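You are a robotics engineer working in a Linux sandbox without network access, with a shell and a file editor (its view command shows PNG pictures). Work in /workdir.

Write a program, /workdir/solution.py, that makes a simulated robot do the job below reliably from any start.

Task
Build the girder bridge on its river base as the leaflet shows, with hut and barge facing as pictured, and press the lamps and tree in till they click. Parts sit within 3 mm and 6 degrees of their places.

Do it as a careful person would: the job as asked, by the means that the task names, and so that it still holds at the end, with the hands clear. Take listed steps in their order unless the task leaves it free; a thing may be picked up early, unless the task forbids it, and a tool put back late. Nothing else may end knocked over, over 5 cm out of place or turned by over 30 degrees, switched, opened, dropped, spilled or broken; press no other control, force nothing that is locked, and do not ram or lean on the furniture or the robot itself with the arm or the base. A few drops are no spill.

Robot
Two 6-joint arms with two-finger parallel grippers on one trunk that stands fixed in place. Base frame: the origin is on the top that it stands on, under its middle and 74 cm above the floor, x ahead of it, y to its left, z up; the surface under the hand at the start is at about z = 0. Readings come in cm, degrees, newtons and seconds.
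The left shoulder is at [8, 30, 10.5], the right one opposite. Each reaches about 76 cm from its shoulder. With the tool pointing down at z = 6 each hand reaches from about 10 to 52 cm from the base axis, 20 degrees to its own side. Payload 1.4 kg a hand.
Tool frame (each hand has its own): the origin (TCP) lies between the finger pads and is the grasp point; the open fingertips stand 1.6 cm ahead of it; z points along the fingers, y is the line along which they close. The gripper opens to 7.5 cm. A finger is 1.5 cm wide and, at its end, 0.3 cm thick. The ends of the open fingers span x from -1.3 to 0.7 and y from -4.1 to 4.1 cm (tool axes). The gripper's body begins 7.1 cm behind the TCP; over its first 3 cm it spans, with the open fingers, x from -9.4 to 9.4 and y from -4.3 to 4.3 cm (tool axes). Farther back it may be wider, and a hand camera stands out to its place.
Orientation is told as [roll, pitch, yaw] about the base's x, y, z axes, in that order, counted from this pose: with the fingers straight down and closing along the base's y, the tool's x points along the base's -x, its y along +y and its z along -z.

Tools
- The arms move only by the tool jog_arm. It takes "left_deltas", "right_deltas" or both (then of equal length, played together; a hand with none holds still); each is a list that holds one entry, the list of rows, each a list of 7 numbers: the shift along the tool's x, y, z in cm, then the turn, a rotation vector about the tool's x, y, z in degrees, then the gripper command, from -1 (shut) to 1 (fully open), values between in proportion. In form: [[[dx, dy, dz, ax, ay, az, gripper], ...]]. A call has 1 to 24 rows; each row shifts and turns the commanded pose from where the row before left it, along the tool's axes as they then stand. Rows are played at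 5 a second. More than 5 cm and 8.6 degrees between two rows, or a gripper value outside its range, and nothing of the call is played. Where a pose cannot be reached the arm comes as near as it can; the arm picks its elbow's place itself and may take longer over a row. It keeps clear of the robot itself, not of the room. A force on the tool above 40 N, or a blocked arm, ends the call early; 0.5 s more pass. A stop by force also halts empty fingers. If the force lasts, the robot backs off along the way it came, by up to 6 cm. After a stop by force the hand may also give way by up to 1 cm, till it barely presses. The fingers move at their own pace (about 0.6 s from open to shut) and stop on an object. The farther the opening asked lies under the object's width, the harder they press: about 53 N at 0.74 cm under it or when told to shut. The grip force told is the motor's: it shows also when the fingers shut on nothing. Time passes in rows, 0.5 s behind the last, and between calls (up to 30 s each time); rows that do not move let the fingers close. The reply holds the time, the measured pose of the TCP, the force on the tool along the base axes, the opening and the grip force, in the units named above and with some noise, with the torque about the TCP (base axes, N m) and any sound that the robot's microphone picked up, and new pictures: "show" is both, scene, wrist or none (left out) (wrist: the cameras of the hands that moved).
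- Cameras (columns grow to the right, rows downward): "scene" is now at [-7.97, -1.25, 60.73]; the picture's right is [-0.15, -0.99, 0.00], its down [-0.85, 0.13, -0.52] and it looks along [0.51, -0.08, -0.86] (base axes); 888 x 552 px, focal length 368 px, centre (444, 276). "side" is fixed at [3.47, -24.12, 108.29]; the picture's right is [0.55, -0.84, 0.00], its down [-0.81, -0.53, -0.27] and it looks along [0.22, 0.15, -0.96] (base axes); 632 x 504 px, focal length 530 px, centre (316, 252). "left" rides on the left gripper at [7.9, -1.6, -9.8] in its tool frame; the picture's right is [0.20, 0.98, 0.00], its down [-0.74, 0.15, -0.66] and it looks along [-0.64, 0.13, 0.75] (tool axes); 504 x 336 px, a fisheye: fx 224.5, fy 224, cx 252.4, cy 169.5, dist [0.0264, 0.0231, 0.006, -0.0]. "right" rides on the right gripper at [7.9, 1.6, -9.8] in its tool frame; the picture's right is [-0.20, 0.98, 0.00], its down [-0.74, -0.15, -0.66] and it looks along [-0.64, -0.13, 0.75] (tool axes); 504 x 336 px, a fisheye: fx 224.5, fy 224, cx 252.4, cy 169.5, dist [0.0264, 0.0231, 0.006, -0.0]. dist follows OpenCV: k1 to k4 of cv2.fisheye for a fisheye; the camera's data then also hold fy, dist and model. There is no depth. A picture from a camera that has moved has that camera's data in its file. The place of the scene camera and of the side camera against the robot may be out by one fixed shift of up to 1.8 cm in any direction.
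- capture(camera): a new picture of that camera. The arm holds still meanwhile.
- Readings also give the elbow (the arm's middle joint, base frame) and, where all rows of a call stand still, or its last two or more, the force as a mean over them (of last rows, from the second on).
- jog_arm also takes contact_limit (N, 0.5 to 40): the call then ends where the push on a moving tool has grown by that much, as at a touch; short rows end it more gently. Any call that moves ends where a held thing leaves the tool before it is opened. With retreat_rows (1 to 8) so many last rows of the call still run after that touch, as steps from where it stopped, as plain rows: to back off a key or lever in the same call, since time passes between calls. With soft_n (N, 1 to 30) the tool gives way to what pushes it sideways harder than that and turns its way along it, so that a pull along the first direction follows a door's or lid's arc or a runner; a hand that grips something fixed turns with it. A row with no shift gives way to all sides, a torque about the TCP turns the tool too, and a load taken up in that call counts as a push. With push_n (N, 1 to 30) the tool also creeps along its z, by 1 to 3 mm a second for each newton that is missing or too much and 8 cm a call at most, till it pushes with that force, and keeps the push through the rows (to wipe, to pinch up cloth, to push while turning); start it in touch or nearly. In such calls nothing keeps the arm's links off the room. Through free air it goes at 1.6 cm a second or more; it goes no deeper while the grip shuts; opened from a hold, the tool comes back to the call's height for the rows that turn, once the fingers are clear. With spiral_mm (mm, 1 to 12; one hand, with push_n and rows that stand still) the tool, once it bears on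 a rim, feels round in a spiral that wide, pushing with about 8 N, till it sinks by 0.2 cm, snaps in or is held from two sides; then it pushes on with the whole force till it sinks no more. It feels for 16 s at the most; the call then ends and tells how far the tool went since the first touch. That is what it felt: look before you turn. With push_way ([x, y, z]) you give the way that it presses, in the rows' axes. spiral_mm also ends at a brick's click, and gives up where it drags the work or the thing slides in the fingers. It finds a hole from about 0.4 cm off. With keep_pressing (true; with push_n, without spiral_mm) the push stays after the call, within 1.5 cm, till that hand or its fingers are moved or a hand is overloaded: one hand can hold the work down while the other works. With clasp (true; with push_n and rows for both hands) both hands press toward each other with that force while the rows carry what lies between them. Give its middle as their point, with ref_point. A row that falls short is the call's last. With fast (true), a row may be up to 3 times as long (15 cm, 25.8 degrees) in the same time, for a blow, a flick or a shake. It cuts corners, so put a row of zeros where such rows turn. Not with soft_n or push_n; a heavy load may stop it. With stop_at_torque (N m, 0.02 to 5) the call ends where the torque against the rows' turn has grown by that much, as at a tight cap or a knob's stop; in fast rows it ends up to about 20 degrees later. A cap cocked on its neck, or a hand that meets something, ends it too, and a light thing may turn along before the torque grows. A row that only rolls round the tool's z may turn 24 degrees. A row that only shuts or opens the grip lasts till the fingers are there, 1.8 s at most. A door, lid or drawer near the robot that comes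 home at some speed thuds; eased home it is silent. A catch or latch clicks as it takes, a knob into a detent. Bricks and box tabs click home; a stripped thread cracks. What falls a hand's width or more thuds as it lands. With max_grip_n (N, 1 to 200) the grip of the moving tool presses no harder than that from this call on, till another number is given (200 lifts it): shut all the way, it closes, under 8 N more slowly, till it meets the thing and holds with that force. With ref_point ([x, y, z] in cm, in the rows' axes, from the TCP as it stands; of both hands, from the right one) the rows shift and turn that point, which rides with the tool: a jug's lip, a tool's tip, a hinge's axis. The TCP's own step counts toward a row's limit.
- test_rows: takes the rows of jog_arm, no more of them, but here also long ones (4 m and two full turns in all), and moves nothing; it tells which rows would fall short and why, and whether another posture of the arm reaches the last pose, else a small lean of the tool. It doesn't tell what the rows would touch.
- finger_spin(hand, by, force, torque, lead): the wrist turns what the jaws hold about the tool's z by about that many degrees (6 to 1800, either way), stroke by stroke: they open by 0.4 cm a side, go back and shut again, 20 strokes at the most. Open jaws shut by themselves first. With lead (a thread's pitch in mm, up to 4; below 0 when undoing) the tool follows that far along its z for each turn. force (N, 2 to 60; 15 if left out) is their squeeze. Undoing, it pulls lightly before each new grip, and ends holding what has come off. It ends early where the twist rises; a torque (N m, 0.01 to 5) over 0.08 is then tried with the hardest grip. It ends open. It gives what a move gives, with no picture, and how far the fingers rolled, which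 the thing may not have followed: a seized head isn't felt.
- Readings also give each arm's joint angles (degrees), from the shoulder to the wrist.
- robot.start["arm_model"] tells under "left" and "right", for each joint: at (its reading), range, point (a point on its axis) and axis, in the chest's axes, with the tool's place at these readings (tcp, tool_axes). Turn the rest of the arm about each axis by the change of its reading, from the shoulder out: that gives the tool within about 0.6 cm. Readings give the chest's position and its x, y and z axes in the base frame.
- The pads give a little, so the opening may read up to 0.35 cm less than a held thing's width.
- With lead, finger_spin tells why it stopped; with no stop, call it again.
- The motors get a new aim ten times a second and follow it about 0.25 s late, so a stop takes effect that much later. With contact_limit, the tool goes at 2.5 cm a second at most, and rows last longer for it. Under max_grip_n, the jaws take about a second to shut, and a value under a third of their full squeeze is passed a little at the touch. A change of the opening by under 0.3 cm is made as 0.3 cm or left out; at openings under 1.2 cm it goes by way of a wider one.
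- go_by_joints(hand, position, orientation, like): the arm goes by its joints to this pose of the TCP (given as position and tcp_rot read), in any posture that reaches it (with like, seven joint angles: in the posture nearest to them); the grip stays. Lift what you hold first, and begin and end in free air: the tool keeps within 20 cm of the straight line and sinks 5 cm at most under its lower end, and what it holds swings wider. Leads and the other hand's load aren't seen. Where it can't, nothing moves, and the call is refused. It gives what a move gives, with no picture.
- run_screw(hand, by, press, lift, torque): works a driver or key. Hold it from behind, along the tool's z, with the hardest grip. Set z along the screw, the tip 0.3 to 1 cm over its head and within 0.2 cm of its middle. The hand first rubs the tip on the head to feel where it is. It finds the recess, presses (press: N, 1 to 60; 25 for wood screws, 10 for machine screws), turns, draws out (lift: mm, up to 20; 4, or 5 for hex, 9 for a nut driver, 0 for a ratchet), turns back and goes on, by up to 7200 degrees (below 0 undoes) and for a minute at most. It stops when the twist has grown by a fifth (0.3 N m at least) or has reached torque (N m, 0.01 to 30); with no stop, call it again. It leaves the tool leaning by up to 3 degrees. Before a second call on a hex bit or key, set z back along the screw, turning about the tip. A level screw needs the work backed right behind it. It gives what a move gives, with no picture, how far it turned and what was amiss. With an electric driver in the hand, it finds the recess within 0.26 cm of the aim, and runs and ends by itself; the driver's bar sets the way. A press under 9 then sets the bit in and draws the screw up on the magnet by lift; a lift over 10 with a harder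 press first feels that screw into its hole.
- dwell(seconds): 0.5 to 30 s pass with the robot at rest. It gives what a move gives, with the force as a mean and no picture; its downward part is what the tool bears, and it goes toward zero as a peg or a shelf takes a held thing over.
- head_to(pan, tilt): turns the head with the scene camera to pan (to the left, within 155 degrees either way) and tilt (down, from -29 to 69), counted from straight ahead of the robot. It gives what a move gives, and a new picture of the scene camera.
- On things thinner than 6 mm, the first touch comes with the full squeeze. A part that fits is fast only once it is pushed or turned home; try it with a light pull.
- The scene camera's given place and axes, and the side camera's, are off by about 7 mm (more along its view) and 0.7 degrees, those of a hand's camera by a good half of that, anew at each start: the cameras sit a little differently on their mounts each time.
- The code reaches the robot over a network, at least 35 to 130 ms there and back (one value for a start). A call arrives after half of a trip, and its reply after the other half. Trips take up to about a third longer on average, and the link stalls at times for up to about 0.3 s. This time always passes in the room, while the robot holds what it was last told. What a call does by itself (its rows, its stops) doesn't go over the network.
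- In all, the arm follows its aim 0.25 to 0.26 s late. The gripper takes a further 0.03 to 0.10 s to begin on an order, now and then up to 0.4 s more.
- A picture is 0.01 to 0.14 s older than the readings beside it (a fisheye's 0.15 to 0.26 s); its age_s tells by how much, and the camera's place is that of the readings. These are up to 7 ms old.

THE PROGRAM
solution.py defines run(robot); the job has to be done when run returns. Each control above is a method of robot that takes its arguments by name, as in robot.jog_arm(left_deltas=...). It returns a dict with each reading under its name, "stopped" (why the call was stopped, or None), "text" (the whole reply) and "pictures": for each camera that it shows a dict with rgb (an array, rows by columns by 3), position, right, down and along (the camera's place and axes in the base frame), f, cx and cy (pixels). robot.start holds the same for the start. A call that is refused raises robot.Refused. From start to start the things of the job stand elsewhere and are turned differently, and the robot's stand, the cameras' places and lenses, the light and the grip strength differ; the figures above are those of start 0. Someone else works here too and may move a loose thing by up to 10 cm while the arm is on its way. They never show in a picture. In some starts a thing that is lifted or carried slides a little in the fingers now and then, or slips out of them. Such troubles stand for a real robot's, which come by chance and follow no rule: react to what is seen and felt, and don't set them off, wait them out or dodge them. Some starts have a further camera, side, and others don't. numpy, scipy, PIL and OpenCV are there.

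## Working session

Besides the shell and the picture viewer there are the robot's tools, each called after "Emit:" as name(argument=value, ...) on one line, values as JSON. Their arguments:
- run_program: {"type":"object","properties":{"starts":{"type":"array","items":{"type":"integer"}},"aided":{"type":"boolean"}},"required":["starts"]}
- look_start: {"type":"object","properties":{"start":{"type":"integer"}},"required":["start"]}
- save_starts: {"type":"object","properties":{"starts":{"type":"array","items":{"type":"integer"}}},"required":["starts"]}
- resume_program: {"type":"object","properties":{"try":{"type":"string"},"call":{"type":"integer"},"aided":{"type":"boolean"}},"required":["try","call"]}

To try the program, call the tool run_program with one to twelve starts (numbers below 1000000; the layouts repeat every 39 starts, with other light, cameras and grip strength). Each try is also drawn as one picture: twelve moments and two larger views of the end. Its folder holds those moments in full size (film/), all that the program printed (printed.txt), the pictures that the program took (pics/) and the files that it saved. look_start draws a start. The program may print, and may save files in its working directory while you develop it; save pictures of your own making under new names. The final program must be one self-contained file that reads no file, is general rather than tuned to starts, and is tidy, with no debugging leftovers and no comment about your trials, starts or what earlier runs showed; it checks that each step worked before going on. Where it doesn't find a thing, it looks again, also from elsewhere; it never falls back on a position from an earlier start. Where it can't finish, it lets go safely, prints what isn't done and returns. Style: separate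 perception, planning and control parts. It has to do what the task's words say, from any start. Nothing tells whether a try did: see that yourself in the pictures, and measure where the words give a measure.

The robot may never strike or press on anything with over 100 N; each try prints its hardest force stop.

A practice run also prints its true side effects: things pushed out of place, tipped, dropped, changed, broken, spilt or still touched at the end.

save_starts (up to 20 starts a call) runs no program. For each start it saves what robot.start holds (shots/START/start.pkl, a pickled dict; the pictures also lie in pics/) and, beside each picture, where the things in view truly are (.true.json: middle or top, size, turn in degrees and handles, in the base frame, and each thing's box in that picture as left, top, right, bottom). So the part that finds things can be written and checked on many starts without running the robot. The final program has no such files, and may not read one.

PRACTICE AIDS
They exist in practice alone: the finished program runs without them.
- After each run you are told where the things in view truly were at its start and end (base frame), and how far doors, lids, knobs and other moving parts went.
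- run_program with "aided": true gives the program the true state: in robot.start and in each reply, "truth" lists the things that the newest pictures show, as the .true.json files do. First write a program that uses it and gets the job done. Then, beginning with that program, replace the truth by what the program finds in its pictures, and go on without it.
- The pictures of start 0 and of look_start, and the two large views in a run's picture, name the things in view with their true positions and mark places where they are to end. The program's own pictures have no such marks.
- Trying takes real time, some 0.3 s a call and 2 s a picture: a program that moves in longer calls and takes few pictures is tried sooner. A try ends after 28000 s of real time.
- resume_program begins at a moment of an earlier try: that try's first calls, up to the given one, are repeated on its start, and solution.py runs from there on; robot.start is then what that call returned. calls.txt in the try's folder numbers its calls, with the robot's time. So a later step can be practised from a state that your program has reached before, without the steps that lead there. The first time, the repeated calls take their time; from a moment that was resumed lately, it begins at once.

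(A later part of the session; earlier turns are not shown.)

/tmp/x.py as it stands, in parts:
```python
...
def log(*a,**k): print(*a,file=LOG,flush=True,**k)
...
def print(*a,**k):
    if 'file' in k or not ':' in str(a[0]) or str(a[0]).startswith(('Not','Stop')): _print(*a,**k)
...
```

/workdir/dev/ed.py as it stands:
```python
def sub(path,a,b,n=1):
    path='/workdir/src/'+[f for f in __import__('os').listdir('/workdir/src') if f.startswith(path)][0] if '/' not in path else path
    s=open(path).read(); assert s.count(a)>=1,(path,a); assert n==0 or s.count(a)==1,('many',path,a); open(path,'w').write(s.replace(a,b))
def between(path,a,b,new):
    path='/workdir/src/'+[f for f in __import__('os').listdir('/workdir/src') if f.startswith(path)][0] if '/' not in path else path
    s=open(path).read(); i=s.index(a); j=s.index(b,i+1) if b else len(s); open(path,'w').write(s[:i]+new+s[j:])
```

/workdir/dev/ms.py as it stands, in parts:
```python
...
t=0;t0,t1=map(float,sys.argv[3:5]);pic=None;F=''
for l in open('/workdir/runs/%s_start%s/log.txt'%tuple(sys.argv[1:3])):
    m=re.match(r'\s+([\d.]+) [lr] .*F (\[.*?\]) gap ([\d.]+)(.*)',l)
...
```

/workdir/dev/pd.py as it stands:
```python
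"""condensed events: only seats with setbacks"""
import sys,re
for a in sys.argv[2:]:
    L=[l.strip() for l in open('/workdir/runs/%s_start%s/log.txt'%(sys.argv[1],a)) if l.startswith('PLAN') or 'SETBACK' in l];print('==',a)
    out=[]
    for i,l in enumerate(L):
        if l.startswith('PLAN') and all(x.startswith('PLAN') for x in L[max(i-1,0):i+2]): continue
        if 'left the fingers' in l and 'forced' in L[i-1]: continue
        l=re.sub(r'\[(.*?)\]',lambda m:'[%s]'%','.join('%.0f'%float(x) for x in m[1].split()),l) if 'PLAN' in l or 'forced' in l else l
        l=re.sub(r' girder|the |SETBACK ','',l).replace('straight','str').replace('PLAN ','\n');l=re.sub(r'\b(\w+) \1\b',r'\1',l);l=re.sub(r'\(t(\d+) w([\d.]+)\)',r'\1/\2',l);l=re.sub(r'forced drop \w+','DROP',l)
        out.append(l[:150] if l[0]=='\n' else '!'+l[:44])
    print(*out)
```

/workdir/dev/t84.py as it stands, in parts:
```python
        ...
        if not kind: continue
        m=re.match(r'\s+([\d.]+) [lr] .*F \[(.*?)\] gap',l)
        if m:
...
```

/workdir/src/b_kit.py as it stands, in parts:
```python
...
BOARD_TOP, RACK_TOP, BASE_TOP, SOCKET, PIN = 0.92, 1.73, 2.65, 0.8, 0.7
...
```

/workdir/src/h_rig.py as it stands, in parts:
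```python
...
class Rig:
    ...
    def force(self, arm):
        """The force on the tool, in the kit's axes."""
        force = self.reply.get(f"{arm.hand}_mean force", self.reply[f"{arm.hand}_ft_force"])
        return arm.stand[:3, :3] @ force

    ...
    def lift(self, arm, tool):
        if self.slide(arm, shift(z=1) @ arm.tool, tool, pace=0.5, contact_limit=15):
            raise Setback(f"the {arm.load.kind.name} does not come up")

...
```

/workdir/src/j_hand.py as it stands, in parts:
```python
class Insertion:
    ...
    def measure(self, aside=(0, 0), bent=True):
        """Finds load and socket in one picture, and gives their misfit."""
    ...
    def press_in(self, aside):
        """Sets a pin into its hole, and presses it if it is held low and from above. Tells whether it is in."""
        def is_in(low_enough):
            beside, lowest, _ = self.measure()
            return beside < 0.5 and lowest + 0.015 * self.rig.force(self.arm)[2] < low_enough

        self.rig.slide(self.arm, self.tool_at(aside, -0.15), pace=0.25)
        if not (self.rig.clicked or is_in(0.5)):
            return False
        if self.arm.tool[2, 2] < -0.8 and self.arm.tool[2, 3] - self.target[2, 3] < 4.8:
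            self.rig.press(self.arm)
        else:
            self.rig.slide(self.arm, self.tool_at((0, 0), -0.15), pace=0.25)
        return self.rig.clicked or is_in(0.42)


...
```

```bash
cd /workdir/dev && python pd.py 015 175 157 172 182 164 179 190
```

```text
== 175

left footing [-10,-36,2] t1 2.4 l10/3.0 l10/3.0 t=229 !footing is not where it was 
left footing [8,-43,2] t13 3.9 l25/5.6 l30/5.6 t=253 
left deck [-28,-30,1] t1 2.7 l20/5.8 l20/5.8 t=536 !deck is not where it was 
left deck [4,-28,2] t1 3.4 l10/5.8 l10/5.8 t=559 
middle deck [-34,12,0] t0 3.3 l0/5.8 l0/5.8 t=603 !deck does not come up !there is no free way !there is no free way !there is no free way !there is no free way !there is no free way 
middle deck [-29,-22,1] t1 3.5 l19/5.8 l20/5.8 t=666 !deck does not come up !there is no free way !there is no free way 
middle deck [-28,-23,4] t21 1.9 l9/5.8 l30/5.8 t=721 !deck does not come up 
middle deck [-28,-23,4] t20 5.5 l10/5.8 l30/5.8 t=772 !deck is not where it was 
middle deck [-28,-24,1] t1 4.9 l30/5.8 l30/5.8 t=796 !deck does not come up 
middle deck [-28,-24,1] t1 3.0 l1/5.8 l0/5.8 t=822 !deck has slid in fingers 
middle deck [-28,-26,5] t22 1.7 held l20/5.9 t=837 
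right deck [-34,12,1] t2 5.6 l2/5.8 l0/5.8 t=861 !deck is not where it was 
right deck [-34,12,1] t0 3.2 l0/5.8 l0/5.8 t=889
== 157

rear middle bowed [-1,35,4] t5 1.4 l25/0.7 l30/0.7 t=850 !stopped in row 4 (left hand): force on tool  
rear middle bowed [-12,35,4] t5 1.4 l26/0.7 l30/0.7 t=879 !bowed is not where it was 
rear middle bowed [-12,35,3] t0 2.0 l30/0.7 l30/0.7 t=901
== 172

left footing [-6,-38,2] t1 2.6 l20/5.6 l20/5.6 t=238 !footing does not come up 
left footing [-6,-38,2] t0 2.8 l20/3.0 l20/3.0 t=269 
right pier [18,-27,3] t0 12.7 l41/2.8 l40/2.8 t=552 !pier has slid in fingers 
right pier [19,-27,5] t2 3.7 held l40/2.9 t=571
== 182

right footing [21,-28,1] t2 14.2 r52/3.0 r50/3.0 l10/5.6 l10/5.6 t=318 !row 1 steps farther than a row can; nothing  
right footing [21,-28,2] t1 14.4 r49/3.0 r50/3.0 l10/5.6 l10/5.6 t=355
== 164

left abutment [-14,-10,5] t0 0.4 l0/5.6 l0/5.6 t=276 !abutment has left fingers 
left abutment [-14,-10,5] t0 0.7 l20/5.6 l20/5.6 t=314 
right deck [-24,23,1] t6 9.8 l4/5.8 l10/5.8 t=627 !a pose is out of reach 
right deck [3,-10,13] t17 14.5 held l*57/6.0 r*40/1.4 r*59/1.4 l*57/5.8 l20/5.8 t=678 !deck has slid in fingers 
right deck [-16,-21,16] t68 14.5 held l*45/6.0 r*41/1.4 r*64/1.4 l*52/5.8 l20/5.8 t=692
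== 179

left deck [-26,30,1] t5 3.9 l17/5.8 l20/5.8 t=542 !deck is not where it was 
left deck [-32,38,1] t0 3.7 l20/5.8 l20/5.8 t=586 
hut [13,37,1] t86 13.2 l34/3.4 l33/3.4 l37/3.7 l50/3.7 t=1169 !a pose is out of reach 
hut [12,38,1] t87 15.8 l43/3.7 l43/3.7 l37/3.7 l50/3.7 t=1203 !hut has slid in fingers 
hut [-16,-18,7] t89 14.1 held l44/3.8 l27/3.7 l60/3.7 t=1238
== 190

middle deck [-20,-18,2] t1 3.6 r20/5.8 r20/5.8 t=534 !deck has slid in fingers 
middle deck [3,0,15] t1 4.7 held r21/5.9 t=567 
right deck [-31,6,1] t1 5.9 r1/5.8 r0/5.8 t=592 !out of reach 
right deck [-31,6,1] t1 8.6 r1/5.8 r0/5.8 t=613 !deck has slid in fingers 
right deck [-30,7,7] t0 0.8 held r0/6.0 t=631
```

```bash
cd /workdir/dev && python - <<'EOF'
from ed import *
sub('j_','''        def is_in(low_enough):
            beside, lowest, _ = self.measure()
            return beside < 0.5 and lowest + 0.015 * self.rig.force(self.arm)[2] < low_enough
''','''        def is_in():
            beside, lowest, _ = self.measure()
            return beside < 0.5 and lowest + 0.015 * self.rig.force(self.arm)[2] < 0.8 * PIN
''')
sub('j_','is_in(0.5)','is_in()');sub('j_','is_in(0.42)','is_in()')
EOF
cat > lg.py <<'EOF'
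"""lg.py RUN START t0 t1 [f]: compact log"""
import sys,re
t=0;t0,t1=map(float,sys.argv[3:5])
for l in open('/workdir/runs/%s_start%s/log.txt'%tuple(sys.argv[1:3])):
    m=re.match(r'\s+([\d.]+) [lr] ',l)
    if m: t=float(m[1])
    if not t0<=t<=t1: continue
    if ' fit ' in l and (len(sys.argv)<6 or 'land' in l or 'group' in l): continue
    l=re.sub(r'\[(.*?)\]',lambda m:','.join('%.0f'%float(x) for x in m[1].split()) if re.fullmatch(r'[-+\d. e]*',m[1]) else m[0],l.strip()).replace('-0,','0,').replace('contact_limit','CL')
    if l.startswith('picture'): print(' #'+l.split()[1],end='')
    else: print('\n'+l[:130],end='')
EOF
python lg.py 015 175 603 860 | grep -v "fast miss\|APPRAISE"
```

```text
612.1 l 0 miss  F 0,0,-0 gap 7.18 #105
614.1 l 4 miss 0,0,2 F 0,0,1 gap 7.18 #106
615.6 l 1 miss 1,-1,-1 F 0,-1,-0 gap 7.18
617.3 l 0 miss  F 0,0,-0 gap 5.69
619.9 l 12 CL miss 0,0,-5 F 0,0,-1 gap 0.35 NOTE stopped in row 12 (left hand): the held thing left the tool; the commanded pose i
SETBACK the deck does not come up
621.5 l 0 miss  F 0,0,0 gap 7.18
623.3 l 4 miss 1,0,1 F 0,0,1 gap 7.18 #107
SETBACK there is no free way
SETBACK there is no free way
SETBACK there is no free way
SETBACK there is no free way
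SETBACK there is no free way
FOUND deck -34,12,1 t1 q0.49
662.1 l 0 miss  F 0,1,1 gap 7.49 #109
PLAN middle deck deck -29,-22,1 t1 3.5 l(t19 w5.8) l(t20 w5.8) t=666
667.9 l 0 miss  F 0,0,-0 gap 7.18
678.1 l 4 miss 0,-2,1 F 1,0,1 gap 7.18 #112
680.1 l 0 miss  F 0,0,1 gap 5.73
683.7 l 13 CL miss 5,-11,-11 F -2,4,-15 gap 5.73 NOTE stopped in row 15 (left hand): the force on the tool changed by as much as w
SETBACK the deck does not come up
684.9 l 0 miss  F 0,0,-1 gap 7.25
686.5 l 3 miss 1,1,1 F 0,0,1 gap 7.25 #113
SETBACK there is no free way
SETBACK there is no free way
PLAN middle deck deck -28,-23,4 t21 1.9 l(t9 w5.8) l(t30 w5.8) t=721
743.3 l 6 miss 0,0,1 F 0,0,1 gap 7.25 #117
745.3 l 0 miss  F 0,0,0 gap 5.73
746.4 l 13 CL miss 0,0,-60 F 0,2,-0 gap 5.73 NOTE stopped in row 3 (left hand): the force on the tool changed by as much as was as
SETBACK the deck does not come up
747.6 l 0 miss  F 0,-1,0 gap 7.25
749.4 l 4 miss 1,0,-1 F 0,1,-1 gap 7.25 #118
758.5 l 0 miss  F 0,-1,1 gap 7.25 #119
PLAN middle deck deck -28,-23,4 t20 5.5 l(t10 w5.8) l(t30 w5.8) t=772
774.5 l 0 miss  F 1,1,0 gap 7.25
SETBACK the deck is not where it was
786.2 l 1 miss 0,0,0 F 0,1,-0 gap 7.25 #122
796.5 l 0 miss  F 1,0,-0 gap 7.25 #123
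PLAN middle deck deck -28,-24,1 t1 4.9 l(t30 w5.8) l(t30 w5.8) t=796
798.4 l 0 miss  F 1,0,0 gap 7.25
807.3 l 7 miss 0,-2,1 F 1,-3,4 gap 7.25 #125
809.2 l 0 miss  F 0,0,2 gap 5.73
811.6 l 13 CL miss 3,-9,-39 F 0,1,-0 gap 5.73 NOTE stopped in row 9 (left hand): the force on the tool changed by as much as was a
SETBACK the deck does not come up
812.8 l 0 miss  F 0,-1,-0 gap 7.22
814.3 l 3 miss 0,2,-1 F -1,2,0 gap 7.22 #126
822.3 l 0 miss  F 0,0,-0 gap 7.49 #127
PLAN middle deck deck -28,-24,1 t1 3.0 l(t1 w5.8) l(t0 w5.8) t=822
824.1 l 0 miss  F -1,0,-0 gap 7.22
830.1 l 4 miss 1,0,1 F 0,0,1 gap 7.22 #129
832.1 l 0 miss  F 0,0,1 gap 5.73
835.5 l 12 CL miss 3,-7,-2 F 0,0,-5 gap 5.73 #130
SETBACK the deck has slid in the fingers
836.8 l 0 miss  F 0,0,-4 gap 5.73 #131
PLAN middle deck deck -28,-26,5 t22 1.7 held l(t20 w5.9) t=837
850.3 l 9 miss 2,-1,1 F 1,0,0 gap 5.73 #133
misfit 1,23,23 1,0,23 0,0,0
852.6 l 5 miss 0,0,2 F 1,-1,0 gap 5.73 #134
misfit 0,23,24 0,0,24 0,0,0
855.9 l 10 miss 1,0,2 F 3,-1,3 gap 5.73 #135
misfit 1,0,1 1,1,1 0,0,-0
857.6 l 0 miss  F 1,0,1 gap 6.83
859.4 l 4 miss 1,0,-1 F 0,1,-1 gap 6.83 #136
SEATED middle deck #137
PLAN right deck deck -34,12,1 t2 5.6 l(t2 w5.8) l(t0 w5.8) t=861
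```

```bash
cd /workdir/dev && python lg.py 015 175 666 760 | grep "fast\|#" | head -30; python rl.py 15_175:107,110p,112p,113p,117p,125p; ls ../runs/015_start175/film; grep -n "" ../runs/015_start175/calls.txt | grep -m3 " 68[0-9]\.\| 74[5-7]\." | cut -c1-200
```

```text
674.2 l 26 fast miss 0,0,0 F 0,2,-0 gap 7.18
676.0 l 4 fast miss 0,0,0 F 0,0,1 gap 7.18 #111
678.1 l 4 miss 0,-2,1 F 1,0,1 gap 7.18 #112
686.5 l 3 miss 1,1,1 F 0,0,1 gap 7.25 #113
695.5 l 4 fast miss -2,-1,-2 F 0,1,0 gap 7.25
698.7 l 13 fast miss 0,1,1 F -1,0,-2 gap 7.25
704.9 l 23 fast miss 0,-2,1 F 0,-1,-1 gap 7.25
711.6 r 28 fast miss -1,-2,-1 F -2,-2,-1 gap 7.49
713.8 r 6 fast miss -1,2,1 F 0,0,1 gap 7.49 #114
717.9 r 13 fast miss 0,1,1 F 1,1,-1 gap 7.49
720.6 r 9 fast miss 1,-2,-1 F 0,-1,2 gap 7.49 #115
729.1 r 30 fast miss 6,0,-5 F 1,-2,0 gap 7.49
731.4 r 7 fast miss -2,1,1 F 0,3,-2 gap 7.49
738.8 l 31 fast miss 0,1,-0 F 1,-3,2 gap 7.25
740.8 l 5 fast miss -1,0,1 F 0,-1,1 gap 7.25 #116
743.3 l 6 miss 0,0,1 F 0,0,1 gap 7.25 #117
749.4 l 4 miss 1,0,-1 F 0,1,-1 gap 7.25 #118
753.4 l 9 fast miss 0,0,-0 F 0,-1,0 gap 7.25
757.5 l 16 fast miss 0,1,-0 F 0,0,1 gap 7.25
758.5 l 0 miss  F 0,-1,1 gap 7.25 #119
00_0s.png
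01_55s.png
02_182s.png
03_276s.png
04_391s.png
05_643s.png
06_750s.png
07_926s.png
08_1027s.png
09_1226s.png
10_1507s.png
11_1599s.png
306:306 680.1 s jog_arm
307:307 683.7 s jog_arm
308:308 684.9 s jog_arm
```

View /workdir/v/a.png

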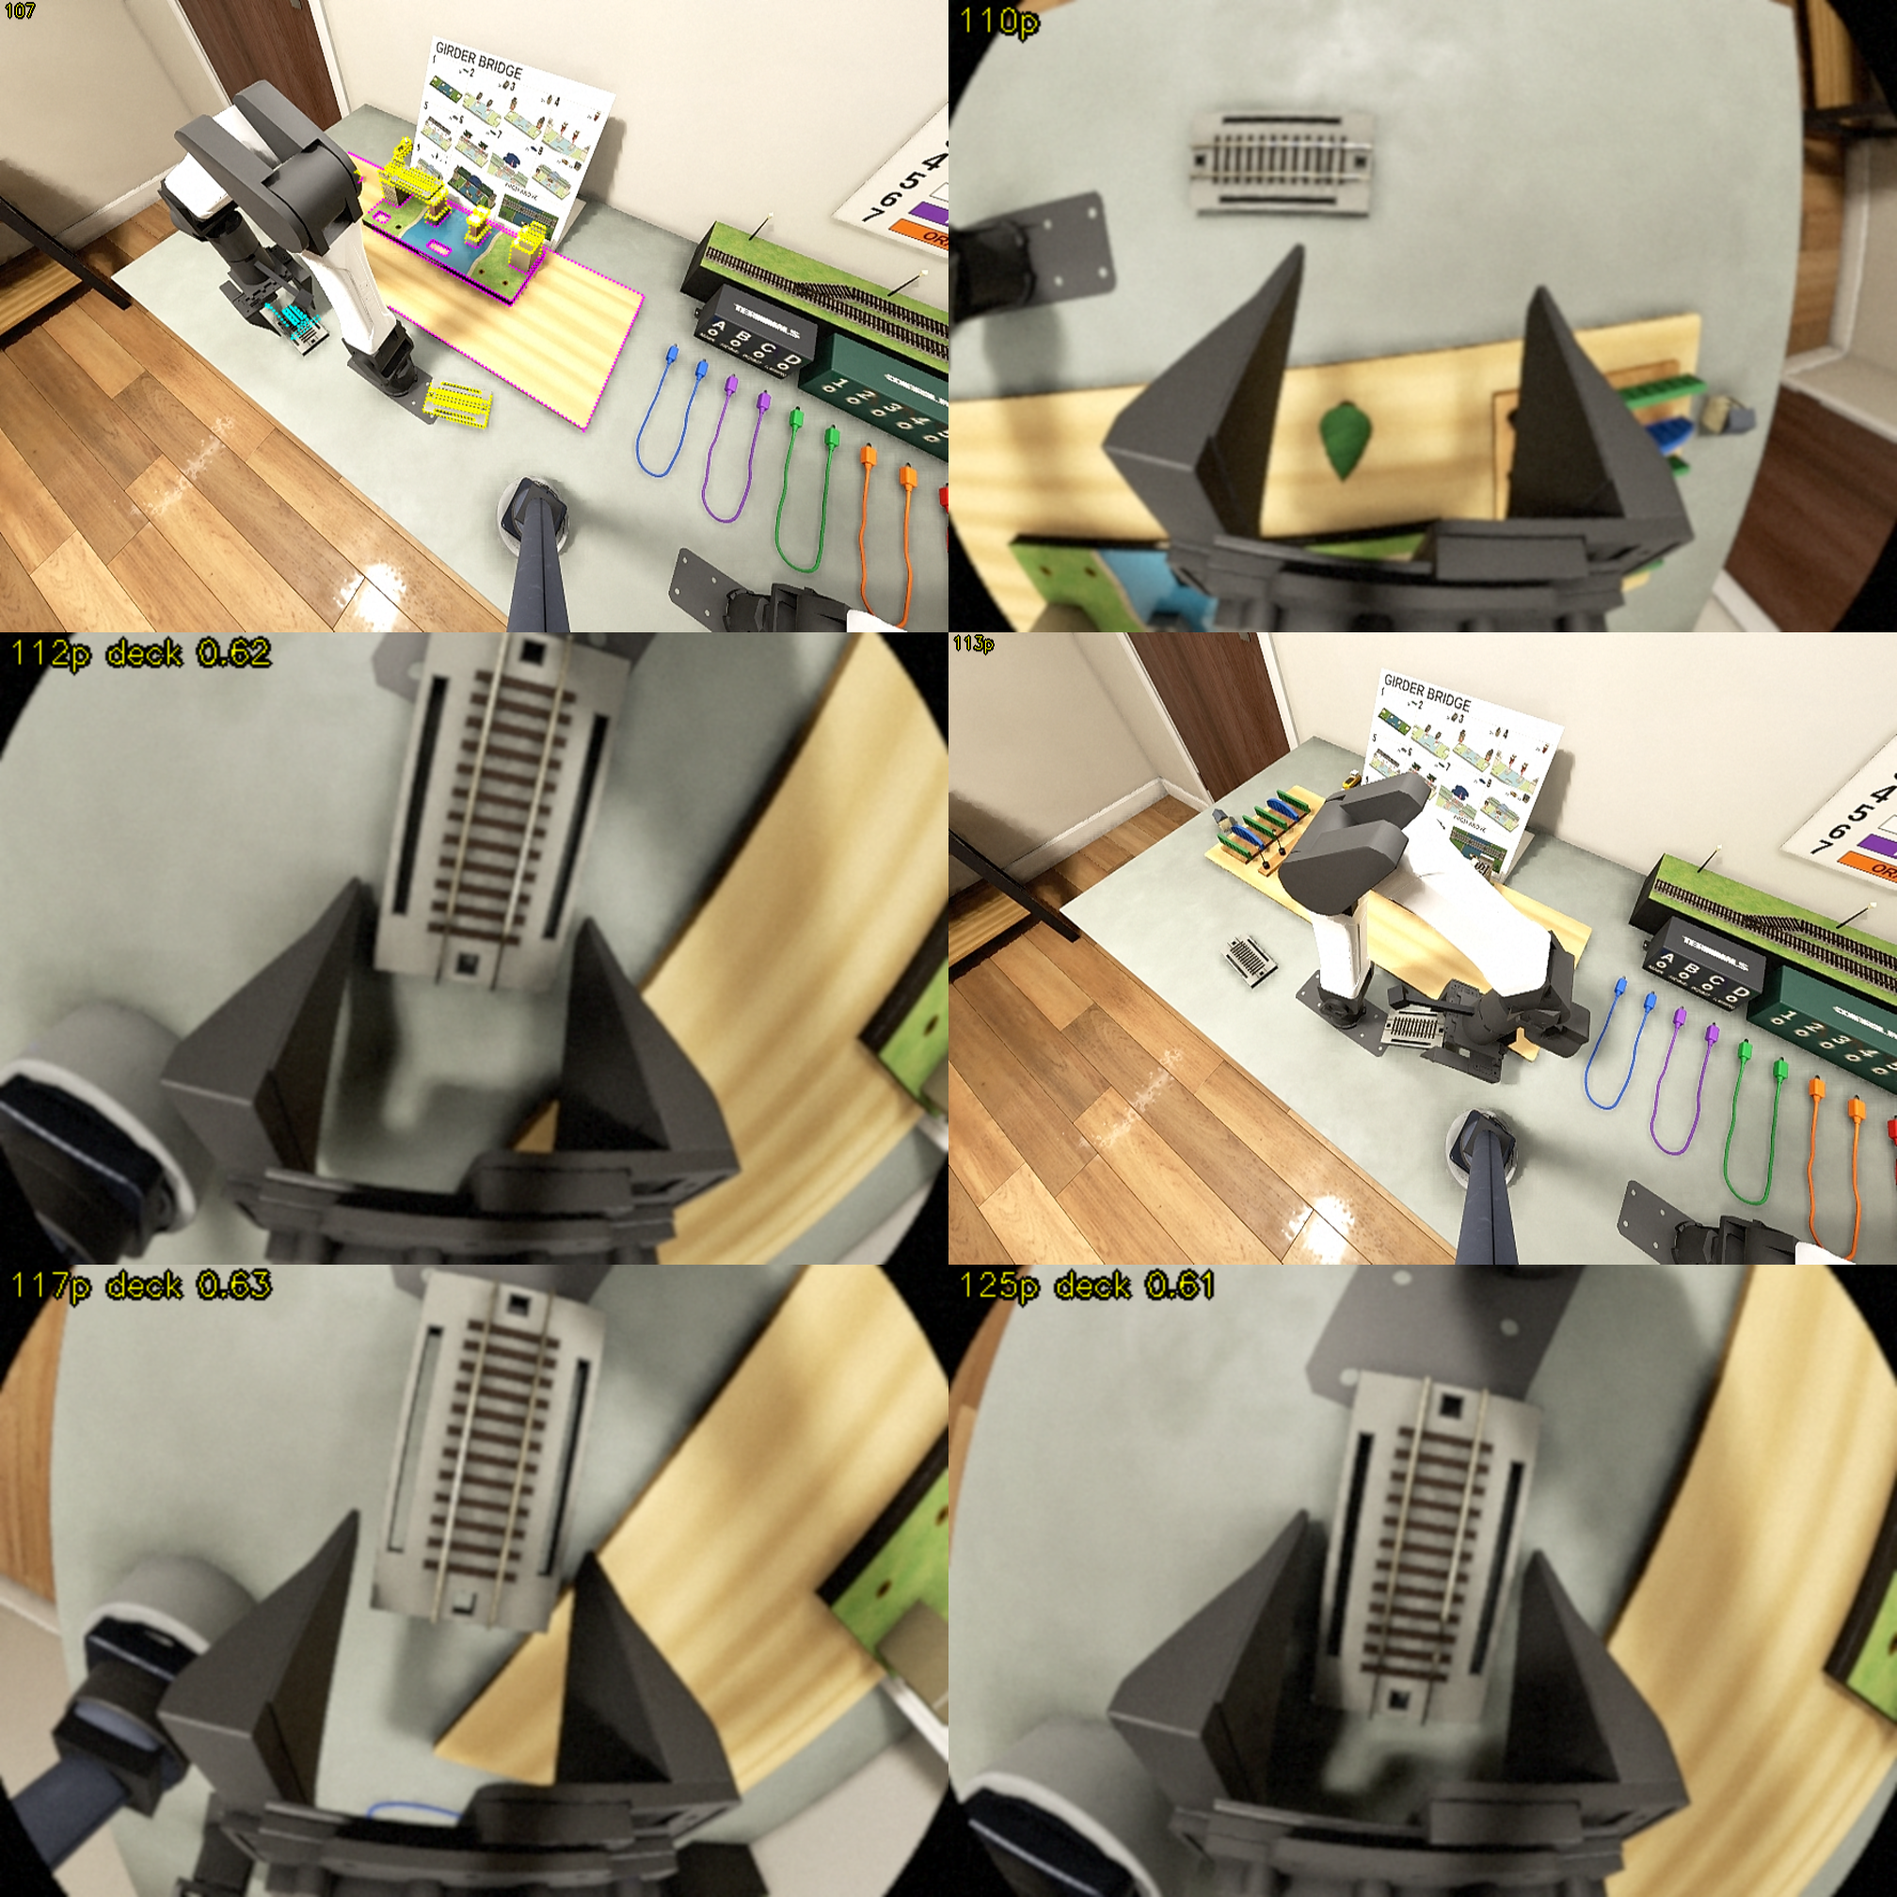

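```bash
cd /workdir && cat src/i_survey.py; sed -n '1,/^class Stance/p' src/g_plan.py | head -150; sed -n 1,46p src/c_world.py
```

```text
class Surveyor:
    """Finds the kit and its parts with the cameras of head and hands."""

    CLOSE = 34

    def __init__(self, rig):
        self.rig, self.world, self.pan, self.clutter = rig, rig.world, 0.0, []

    def get_bearings(self):
        """Finds the river base, and shows it to each hand from three sides, from which the arm's errors are learned."""
        rig, world = self.rig, self.world
        for arm in world.arms:
            rig.unfold(arm)
        pan = rig.reply["head pan, tilt"][0]
        if not any(rig.gaze(pan + more, tilt) for tilt in (57, 45) for more in (0, 25, -25, 50, -50)):
            raise Setback("the river base is not to be seen")
        self.pan = 0.7 * math.atan2(*inverse(world.stand)[1::-1, 3]) / DEG
        for arm in world.arms:
            target, eyes = np.array([-3, np.clip((arm.stand @ arm.foot)[1, 3], -8, 8), 3]), []
            while len(arm.sightings) < 3 and len(eyes) < 7:
                view = self.look_at(target, unlike=eyes, arms=[arm], nearest=24)
                eyes.append(view.eye if view else target)

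    def look_at(self, target, without=(), unlike=(), arms=None, nearest=19):
        """A view of a point from whichever hand gets a good one most easily; None if neither does."""
        rig, world = self.rig, self.world
        options = [(cost + 0.5 * (joint_distance(arm.joints, arm.parked) < 3), arm, joints) for arm in arms or world.arms
                   for cost, joints in itertools.islice(plan_views(world, arm, target, nearest, without, unlike), 0, 9, 4)]
        for _, arm, joints in sorted(options, key=lambda option: option[0]):
            try:
                rig.make_way(arm)
                rig.travel(arm, joints, WIDEST)
                return rig.look(arm)
            except Setback:
                continue
        return None

    def update(self):
        """Sees whether the loose parts are still where they were, and finds those that are not."""
        if self.world.loose():
            audit(self.world, self.rig.gaze(self.pan))
        self.take_stock()

    def inspect(self, part, seat, view=None):
        """A view that shows a part in its seat: the given one, or a close one from one of three sides; else None.

        The hut is looked at from the front, as it looks the same either way round from above and from its gables.
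        """
        centre = apply(seat.pose, seat.kind.shape.centre)
        eyes = list(centre + [(0, 0, 1), (0, 1, 1), (0, -1, 1), (1, 0, 1)]) if seat.kind is HUT else []
        for number in range(4):
            if number:
                view = self.look_at(centre, [part], eyes, nearest=17)
            if view and is_seated(self.world, part, seat, view):
                return view
            eyes += [view.eye] if view else []
        return None

    def review(self):
        """Puts in doubt those of the uppermost loose-fitting parts that are no longer seen in their seats."""
        view = None
        for part in filter(None, (self.world.seated(seat) for seat in SEATS if seat.kind in (*GIRDERS, BARGE, HUT))):
            still_good = view and distance(view.eye, part.centre) < 27 and visible_share(self.world, part, view) > 0.6
            view = self.inspect(part, part.seat, view if still_good else None)
            if not view:
                part.question()

    def take_stock(self):
        """Looks until all parts are sure, or all places have been seen."""
        world, search, hint = self.world, None, None
        while world.missing():
            doubtful = sorted(world.doubtful(), key=lambda part: (part.kind in world.missing()) + part.clarity)
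            if doubtful:
                hint = doubtful[-1].centre if hint is None and not world.wary else hint
                self.examine(doubtful[-1])
                continue
            search = search or self.search(hint)
            if not next(search, False):
                break
        world.parts, world.wary = [part for part in world.parts if part.sure], False

    def examine(self, part):
        """Looks closely at a doubtful part, and settles what it and others near it are, if the view is enough for that."""
        world = self.world
        view = self.look_at(part.centre, [part], [seen.eye for seen in part.views])
        if view is None:
            world.parts.remove(part)
            return
        for other in sorted(world.doubtful(), key=lambda other: distance(other.centre, view.eye)):
            if other is part or (not other.views and distance(other.centre, view.eye) < self.CLOSE
                                 and visible_share(world, other, view) > 0.8):
                trust, lead = appraise(world, other, view)
                looks = min(len(other.views), 4) - 1
                if trust > (0.59, 0.53, 0.49, 0.45)[looks] and lead > (1.2, 1.1, 1.05, 1)[looks]:
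                    other.sure, other.slack = True, 0.3
                elif trust < (0.33, 0.39, 0.43, 1)[looks] and other is part:
                    world.parts.remove(part)
                    self.clutter.append(part.centre)

    def search(self, hint):
        """Adds doubtful parts from one picture after another: from the head, then of the ground that is least known."""
        rig, world = self.rig, self.world
        rig.make_way(None)
        world.wary = True
        places = lattice(np.arange(TABLE.low[0] + 2, TABLE.high[0] - 2, 2.5), np.arange(CABLES_Y - 8, TABLE.high[1], 2.5), [1.2])
        places[:, 2] += ground_height(*places.T[:2])
        room = Space(world.obstacles([*world.arms, World.LOW_AIR])).room_at(places, 1)
        reach = np.min([distance(places, (arm.stand @ arm.foot)[:3, 3]) for arm in world.arms], axis=0)
        places = places[(room > 0.9) & (reach < 66) & (apply(inverse(world.stand), places)[:, 0] > -4)]
        unseen = np.ones(len(places)) if hint is None else 1 + 20 * np.exp(-(distance(places, hint) / 14) ** 2)
        neighbours = np.exp(-(distance(places[:, None], places) / 7) ** 2)
        for number, pan in enumerate([0, None, 6, None, 30, -30] + [None] * 23):
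            if pan is not None:
                rig.make_way(None)
                view, farthest, left = rig.gaze(self.pan + pan), 200, 0.8 if number else 0.1
            else:
                best = np.argmax(unseen * (neighbours @ unseen))
                unseen *= 1 - 0.8 * neighbours[best] ** 4
                view, farthest, left = self.look_at(places[best], nearest=27), 42, 0.03
            if view:
                ranges = distance(places, view.eye)
                clear = cast(world.bodies(), view.eye, unit(places - view.eye))[0] * ranges < 1
                unseen[clear & (ranges < farthest) & view.covers(view.project(places), 25)] *= left
                discover(world, view, farthest, () if view.fisheye else self.clutter)
                yield True
# ======================================================================================================
# Planning
# ======================================================================================================

JOINT_REACH = np.array([45, 45, 35, 22, 17, 11])
TRANSIT_ROOM = 2.0
TUCKED = np.array([(-15, 70, 80, 0), (-45, 125, 80, 0)]) * DEG


def finger_skin(side):
    points = []
    for z in (1.55, 1.2, 0.8, 0.4, -0.1, -0.6, -1.2, -1.8, -2.5, -3.2, -4, -4.7, -6):
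        rear, *faces = (np.interp(-z, -FINGER_SECTIONS[:, 0], column) for column in FINGER_SECTIONS.T[1:])
        points += [(x, side * y, z) for x in np.linspace(rear, FINGER_FRONT, int(4.6 - 0.9 * z)) for y in faces]
    return np.array(points)


class Probe:
    """Points on moving bodies, in small clusters. Each group is a frame's number, the room it wants, and points."""

    SIZE = 24

    def __init__(self, groups):
        clusters = [(number, room, cluster) for number, room, points in groups for cluster in self._split(points)]
        self.frames, self.room, points = (np.array(column) for column in zip(*clusters))
        self.centres = (points.min(axis=1) + points.max(axis=1)) / 2
        self.radii = np.linalg.norm(points - self.centres[:, None], axis=2).max(axis=1) + self.room
        self.points = np.swapaxes(points, 1, 2).astype(np.float32)

    def _split(self, points):
        if len(points) <= self.SIZE:
            return [np.resize(points, (self.SIZE, 3))]
        ordered = points[np.argsort(points[:, np.ptp(points, axis=0).argmax()])]
        return [cluster for half in np.array_split(ordered, 2) for cluster in self._split(half)]


@functools.cache
def arm_probe(load=None, links=True):
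    """The probe for the frames of Arm.frames, with a part of the given kind in the hand."""
    groups = [(5, 0.2, skin(LINKS[5], 1.5)), (6, 0.3, skin(CAMERA, 1.3)), (7, 0, finger_skin(1)),
              (8, 0, finger_skin(-1))]
    if links:
        groups += [(number, 0.4, skin(LINKS[number], 3.2)) for number in (2, 3, 4)]
        groups.append((1, 0.4, np.array([point for point in skin(LINKS[1], 3.2) if point[2] > 8])))
    return Probe(groups + ([(9, 1.2, skin(load.shape, 1.0))] if load else []))


@functools.cache
def hand_corners(load=None):
    tips = lattice([0], [0], [1.5])
    return Probe([(5, 0, skin(LINKS[5], 20)), (6, 0, skin(CAMERA, 20)), (7, 0, tips), (8, 0, tips)]
                 + ([(9, 0.5, skin(load.shape, 4))] if load else []))


class Space:
    """Obstacles as boxes, from (shape, pose, padding) triples."""

    def __init__(self, obstacles):
        poses = np.array([pose for shape, pose, _ in obstacles for _ in shape.boxes])
        boxes = np.vstack([shape.boxes for shape, _, _ in obstacles])
        self.padding = np.array([padding for shape, _, padding in obstacles for _ in shape.boxes])
        self.halves = (np.ptp(boxes, axis=1) / 2).astype(np.float32)
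        poses[:, :3, 3] = apply(poses, boxes.mean(axis=1, keepdims=True))[:, 0]
        self.inverses, self.centres = inverse(poses)[:, :3].astype(np.float32), poses[:, :3, 3].astype(np.float32)
        extents = np.einsum("nij,nj->ni", np.abs(poses[:, :3, :3]), self.halves) + self.padding[:, None]
        self.extents = extents.astype(np.float32)

    def room_at(self, points, enough):
        return self.clearance(Probe([(0, 0, [np.zeros(3)])]), np.array([[shift(*point)] for point in points]), enough)

    def clearance(self, probe, frames, enough):
        """For each set of frames the room around the probe, told exactly only up to enough."""
        frames = frames.astype(np.float32)
        centres = apply(frames[:, probe.frames], probe.centres[:, None])[:, :, 0].astype(np.float32)
        reach = (probe.radii + enough).astype(np.float32)
        middle, span = (centres.max(axis=0) + centres.min(axis=0)) / 2, np.ptp(centres, axis=0) / 2
        apart = np.abs(middle[:, None] - self.centres) - span[:, None] - self.extents
        cluster, box = np.nonzero(apart.max(axis=2) < reach[:, None])
        apart = np.abs(centres[:, cluster] - self.centres[box]) - self.extents[box]
        case, pair = np.nonzero(functools.reduce(np.maximum, np.moveaxis(apart, 2, 0)) < reach[cluster])
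        cluster, box = cluster[pair], box[pair]
        relative = self.inverses[box] @ frames[case, probe.frames[cluster]]
        beyond = np.abs(relative[:, :, :3] @ probe.points[cluster] + relative[:, :, 3:]) - self.halves[box, :, None]
        outside = np.sqrt(np.sum(np.maximum(beyond, 0) ** 2, axis=1).min(axis=1))
        distance = outside + np.minimum(beyond.max(axis=1).min(axis=1), 0) - self.padding[box] - probe.room[cluster]
        room = np.full(len(frames), float(enough))
        np.minimum.at(room, case, distance)
        return room


OWN_LINKS = [Space([(shape, np.eye(4), 0.0)]) for shape in LINKS[:3]]
BARRED_ZONES = [Space([(shape, np.eye(4), 0.0)]) for shape in BARRED]


def arm_room(space, frames, load=None, enough=TRANSIT_ROOM):
    """The room between an arm and the obstacles, or between its hand and its own links or the zones barred to it."""
    room = space.clearance(arm_probe(load), frames, enough)
    for number, link in enumerate(OWN_LINKS):
        room = np.minimum(room, link.clearance(hand_corners(load), inverse(frames[:, [number]]) @ frames, enough))
    for number, zone in enumerate(BARRED_ZONES, 10):
        room = np.minimum(room, zone.clearance(arm_probe(None, False), inverse(frames[:, [number]]) @ frames, enough))
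    return room


def joint_distance(first, second):
    """Roughly how far the hand travels between two sets of joint angles."""
    return np.linalg.norm((first - second) * JOINT_REACH, axis=-1)


def cheapest_route(costs, goals):
    """The route from node 0 to the nearest goal (None if there is none), and each node's cost to that goal."""
    remaining, following, _ = dijkstra(costs, False, goals, return_predecessors=True, min_only=True)
    route = [0]
    while following[route[-1]] >= 0:
        route.append(following[route[-1]])
    return (route if np.isfinite(remaining[0]) else None), remaining


class Way:
    """Seeks a free way for an arm to some joint angles, by growing routes from both ends until two meet.

    The room wanted around the arm grows with the distance from the ends; the longer it takes, the less is asked for.
    """

    ATTEMPTS = 500

    def __init__(self, world, arm, goal):
        self.arm, self.ends, self.space = arm, np.array([arm.joints, goal]), Space(world.obstacles([arm, arm.load]))
        self.end_room, self.strictness = self._room(self.ends), 1.0

    def shortest(self, searches):
        """The joint angles to pass on the shortest way that so many searches find, or None."""
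        paths = itertools.islice(iter(self._search, None), searches)
        return min(paths, key=lambda path: joint_distance(np.array([self.ends[0], *path[:-1]]), path).sum(),
                   default=None)

    def _search(self):
        trees, route = [[[end]] for end in self.ends], [self.ends[0]]
        for attempt in range(self.ATTEMPTS):
            side, self.strictness = attempt % 2, max(1 - attempt / 250, 0.45)
            if attempt:
                route = self._grow(trees[side], self._aim(trees[side], attempt))
            other = route and self._grow(trees[1 - side], route[-1])
            if other and np.allclose(other[-1], route[-1]):
                return self._shorten((route + other[-2::-1])[::1 - 2 * side])
        return None

    def _room(self, joints):
        return arm_room(self.space, self.arm.frames(joints, self.arm.gap), self.arm.load and self.arm.load.kind)


class Part:
    """A part that has been sighted. It is sure once a close look has confirmed it.

    slack is how far off its pose may be, seat where it has been built in, clarity how well the head's camera last
    saw it, and views are the close looks that it has had while in doubt.
    """

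    def __init__(self, kind, pose):
        self.kind, self.pose, self.clarity = kind, pose, 0.0
        self.question()

    def question(self):
        self.sure, self.slack, self.seat, self.views = False, 1.0, None, []

    def settle_in(self, seat):
        self.pose, self.seat, self.slack = seat.pose, seat, 0.05

    @property
    def centre(self):
        return apply(self.pose, self.kind.shape.centre)


class World:
    """All that is known of the room.

    stand is the robot's base frame, and head what turns the told pose of the head's camera into its true one.
    While parts are sought (wary), all the air just above the table counts as taken.
    """

    LOW_AIR = casing((300, 300, (0, 10)))

    def __init__(self, arms):
        self.arms, self.parts, self.wary = arms, [], True
        self.stand, self.head = np.eye(4), None

    def place_robot(self, stand):
        self.stand = stand
        for arm in self.arms:
            arm.stand = stand

    def fixtures(self):
        trunk = self.stand @ shift(*np.mean([arm.errors[:2] for arm in self.arms], axis=0))
        return (BENCH + [(shape, trunk @ pose) for shape, pose in TRUNK]
                + [(ARM_FOOT, self.stand @ shift(*arm.foot[:2, 3] + arm.errors[:2])) for arm in self.arms])
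```

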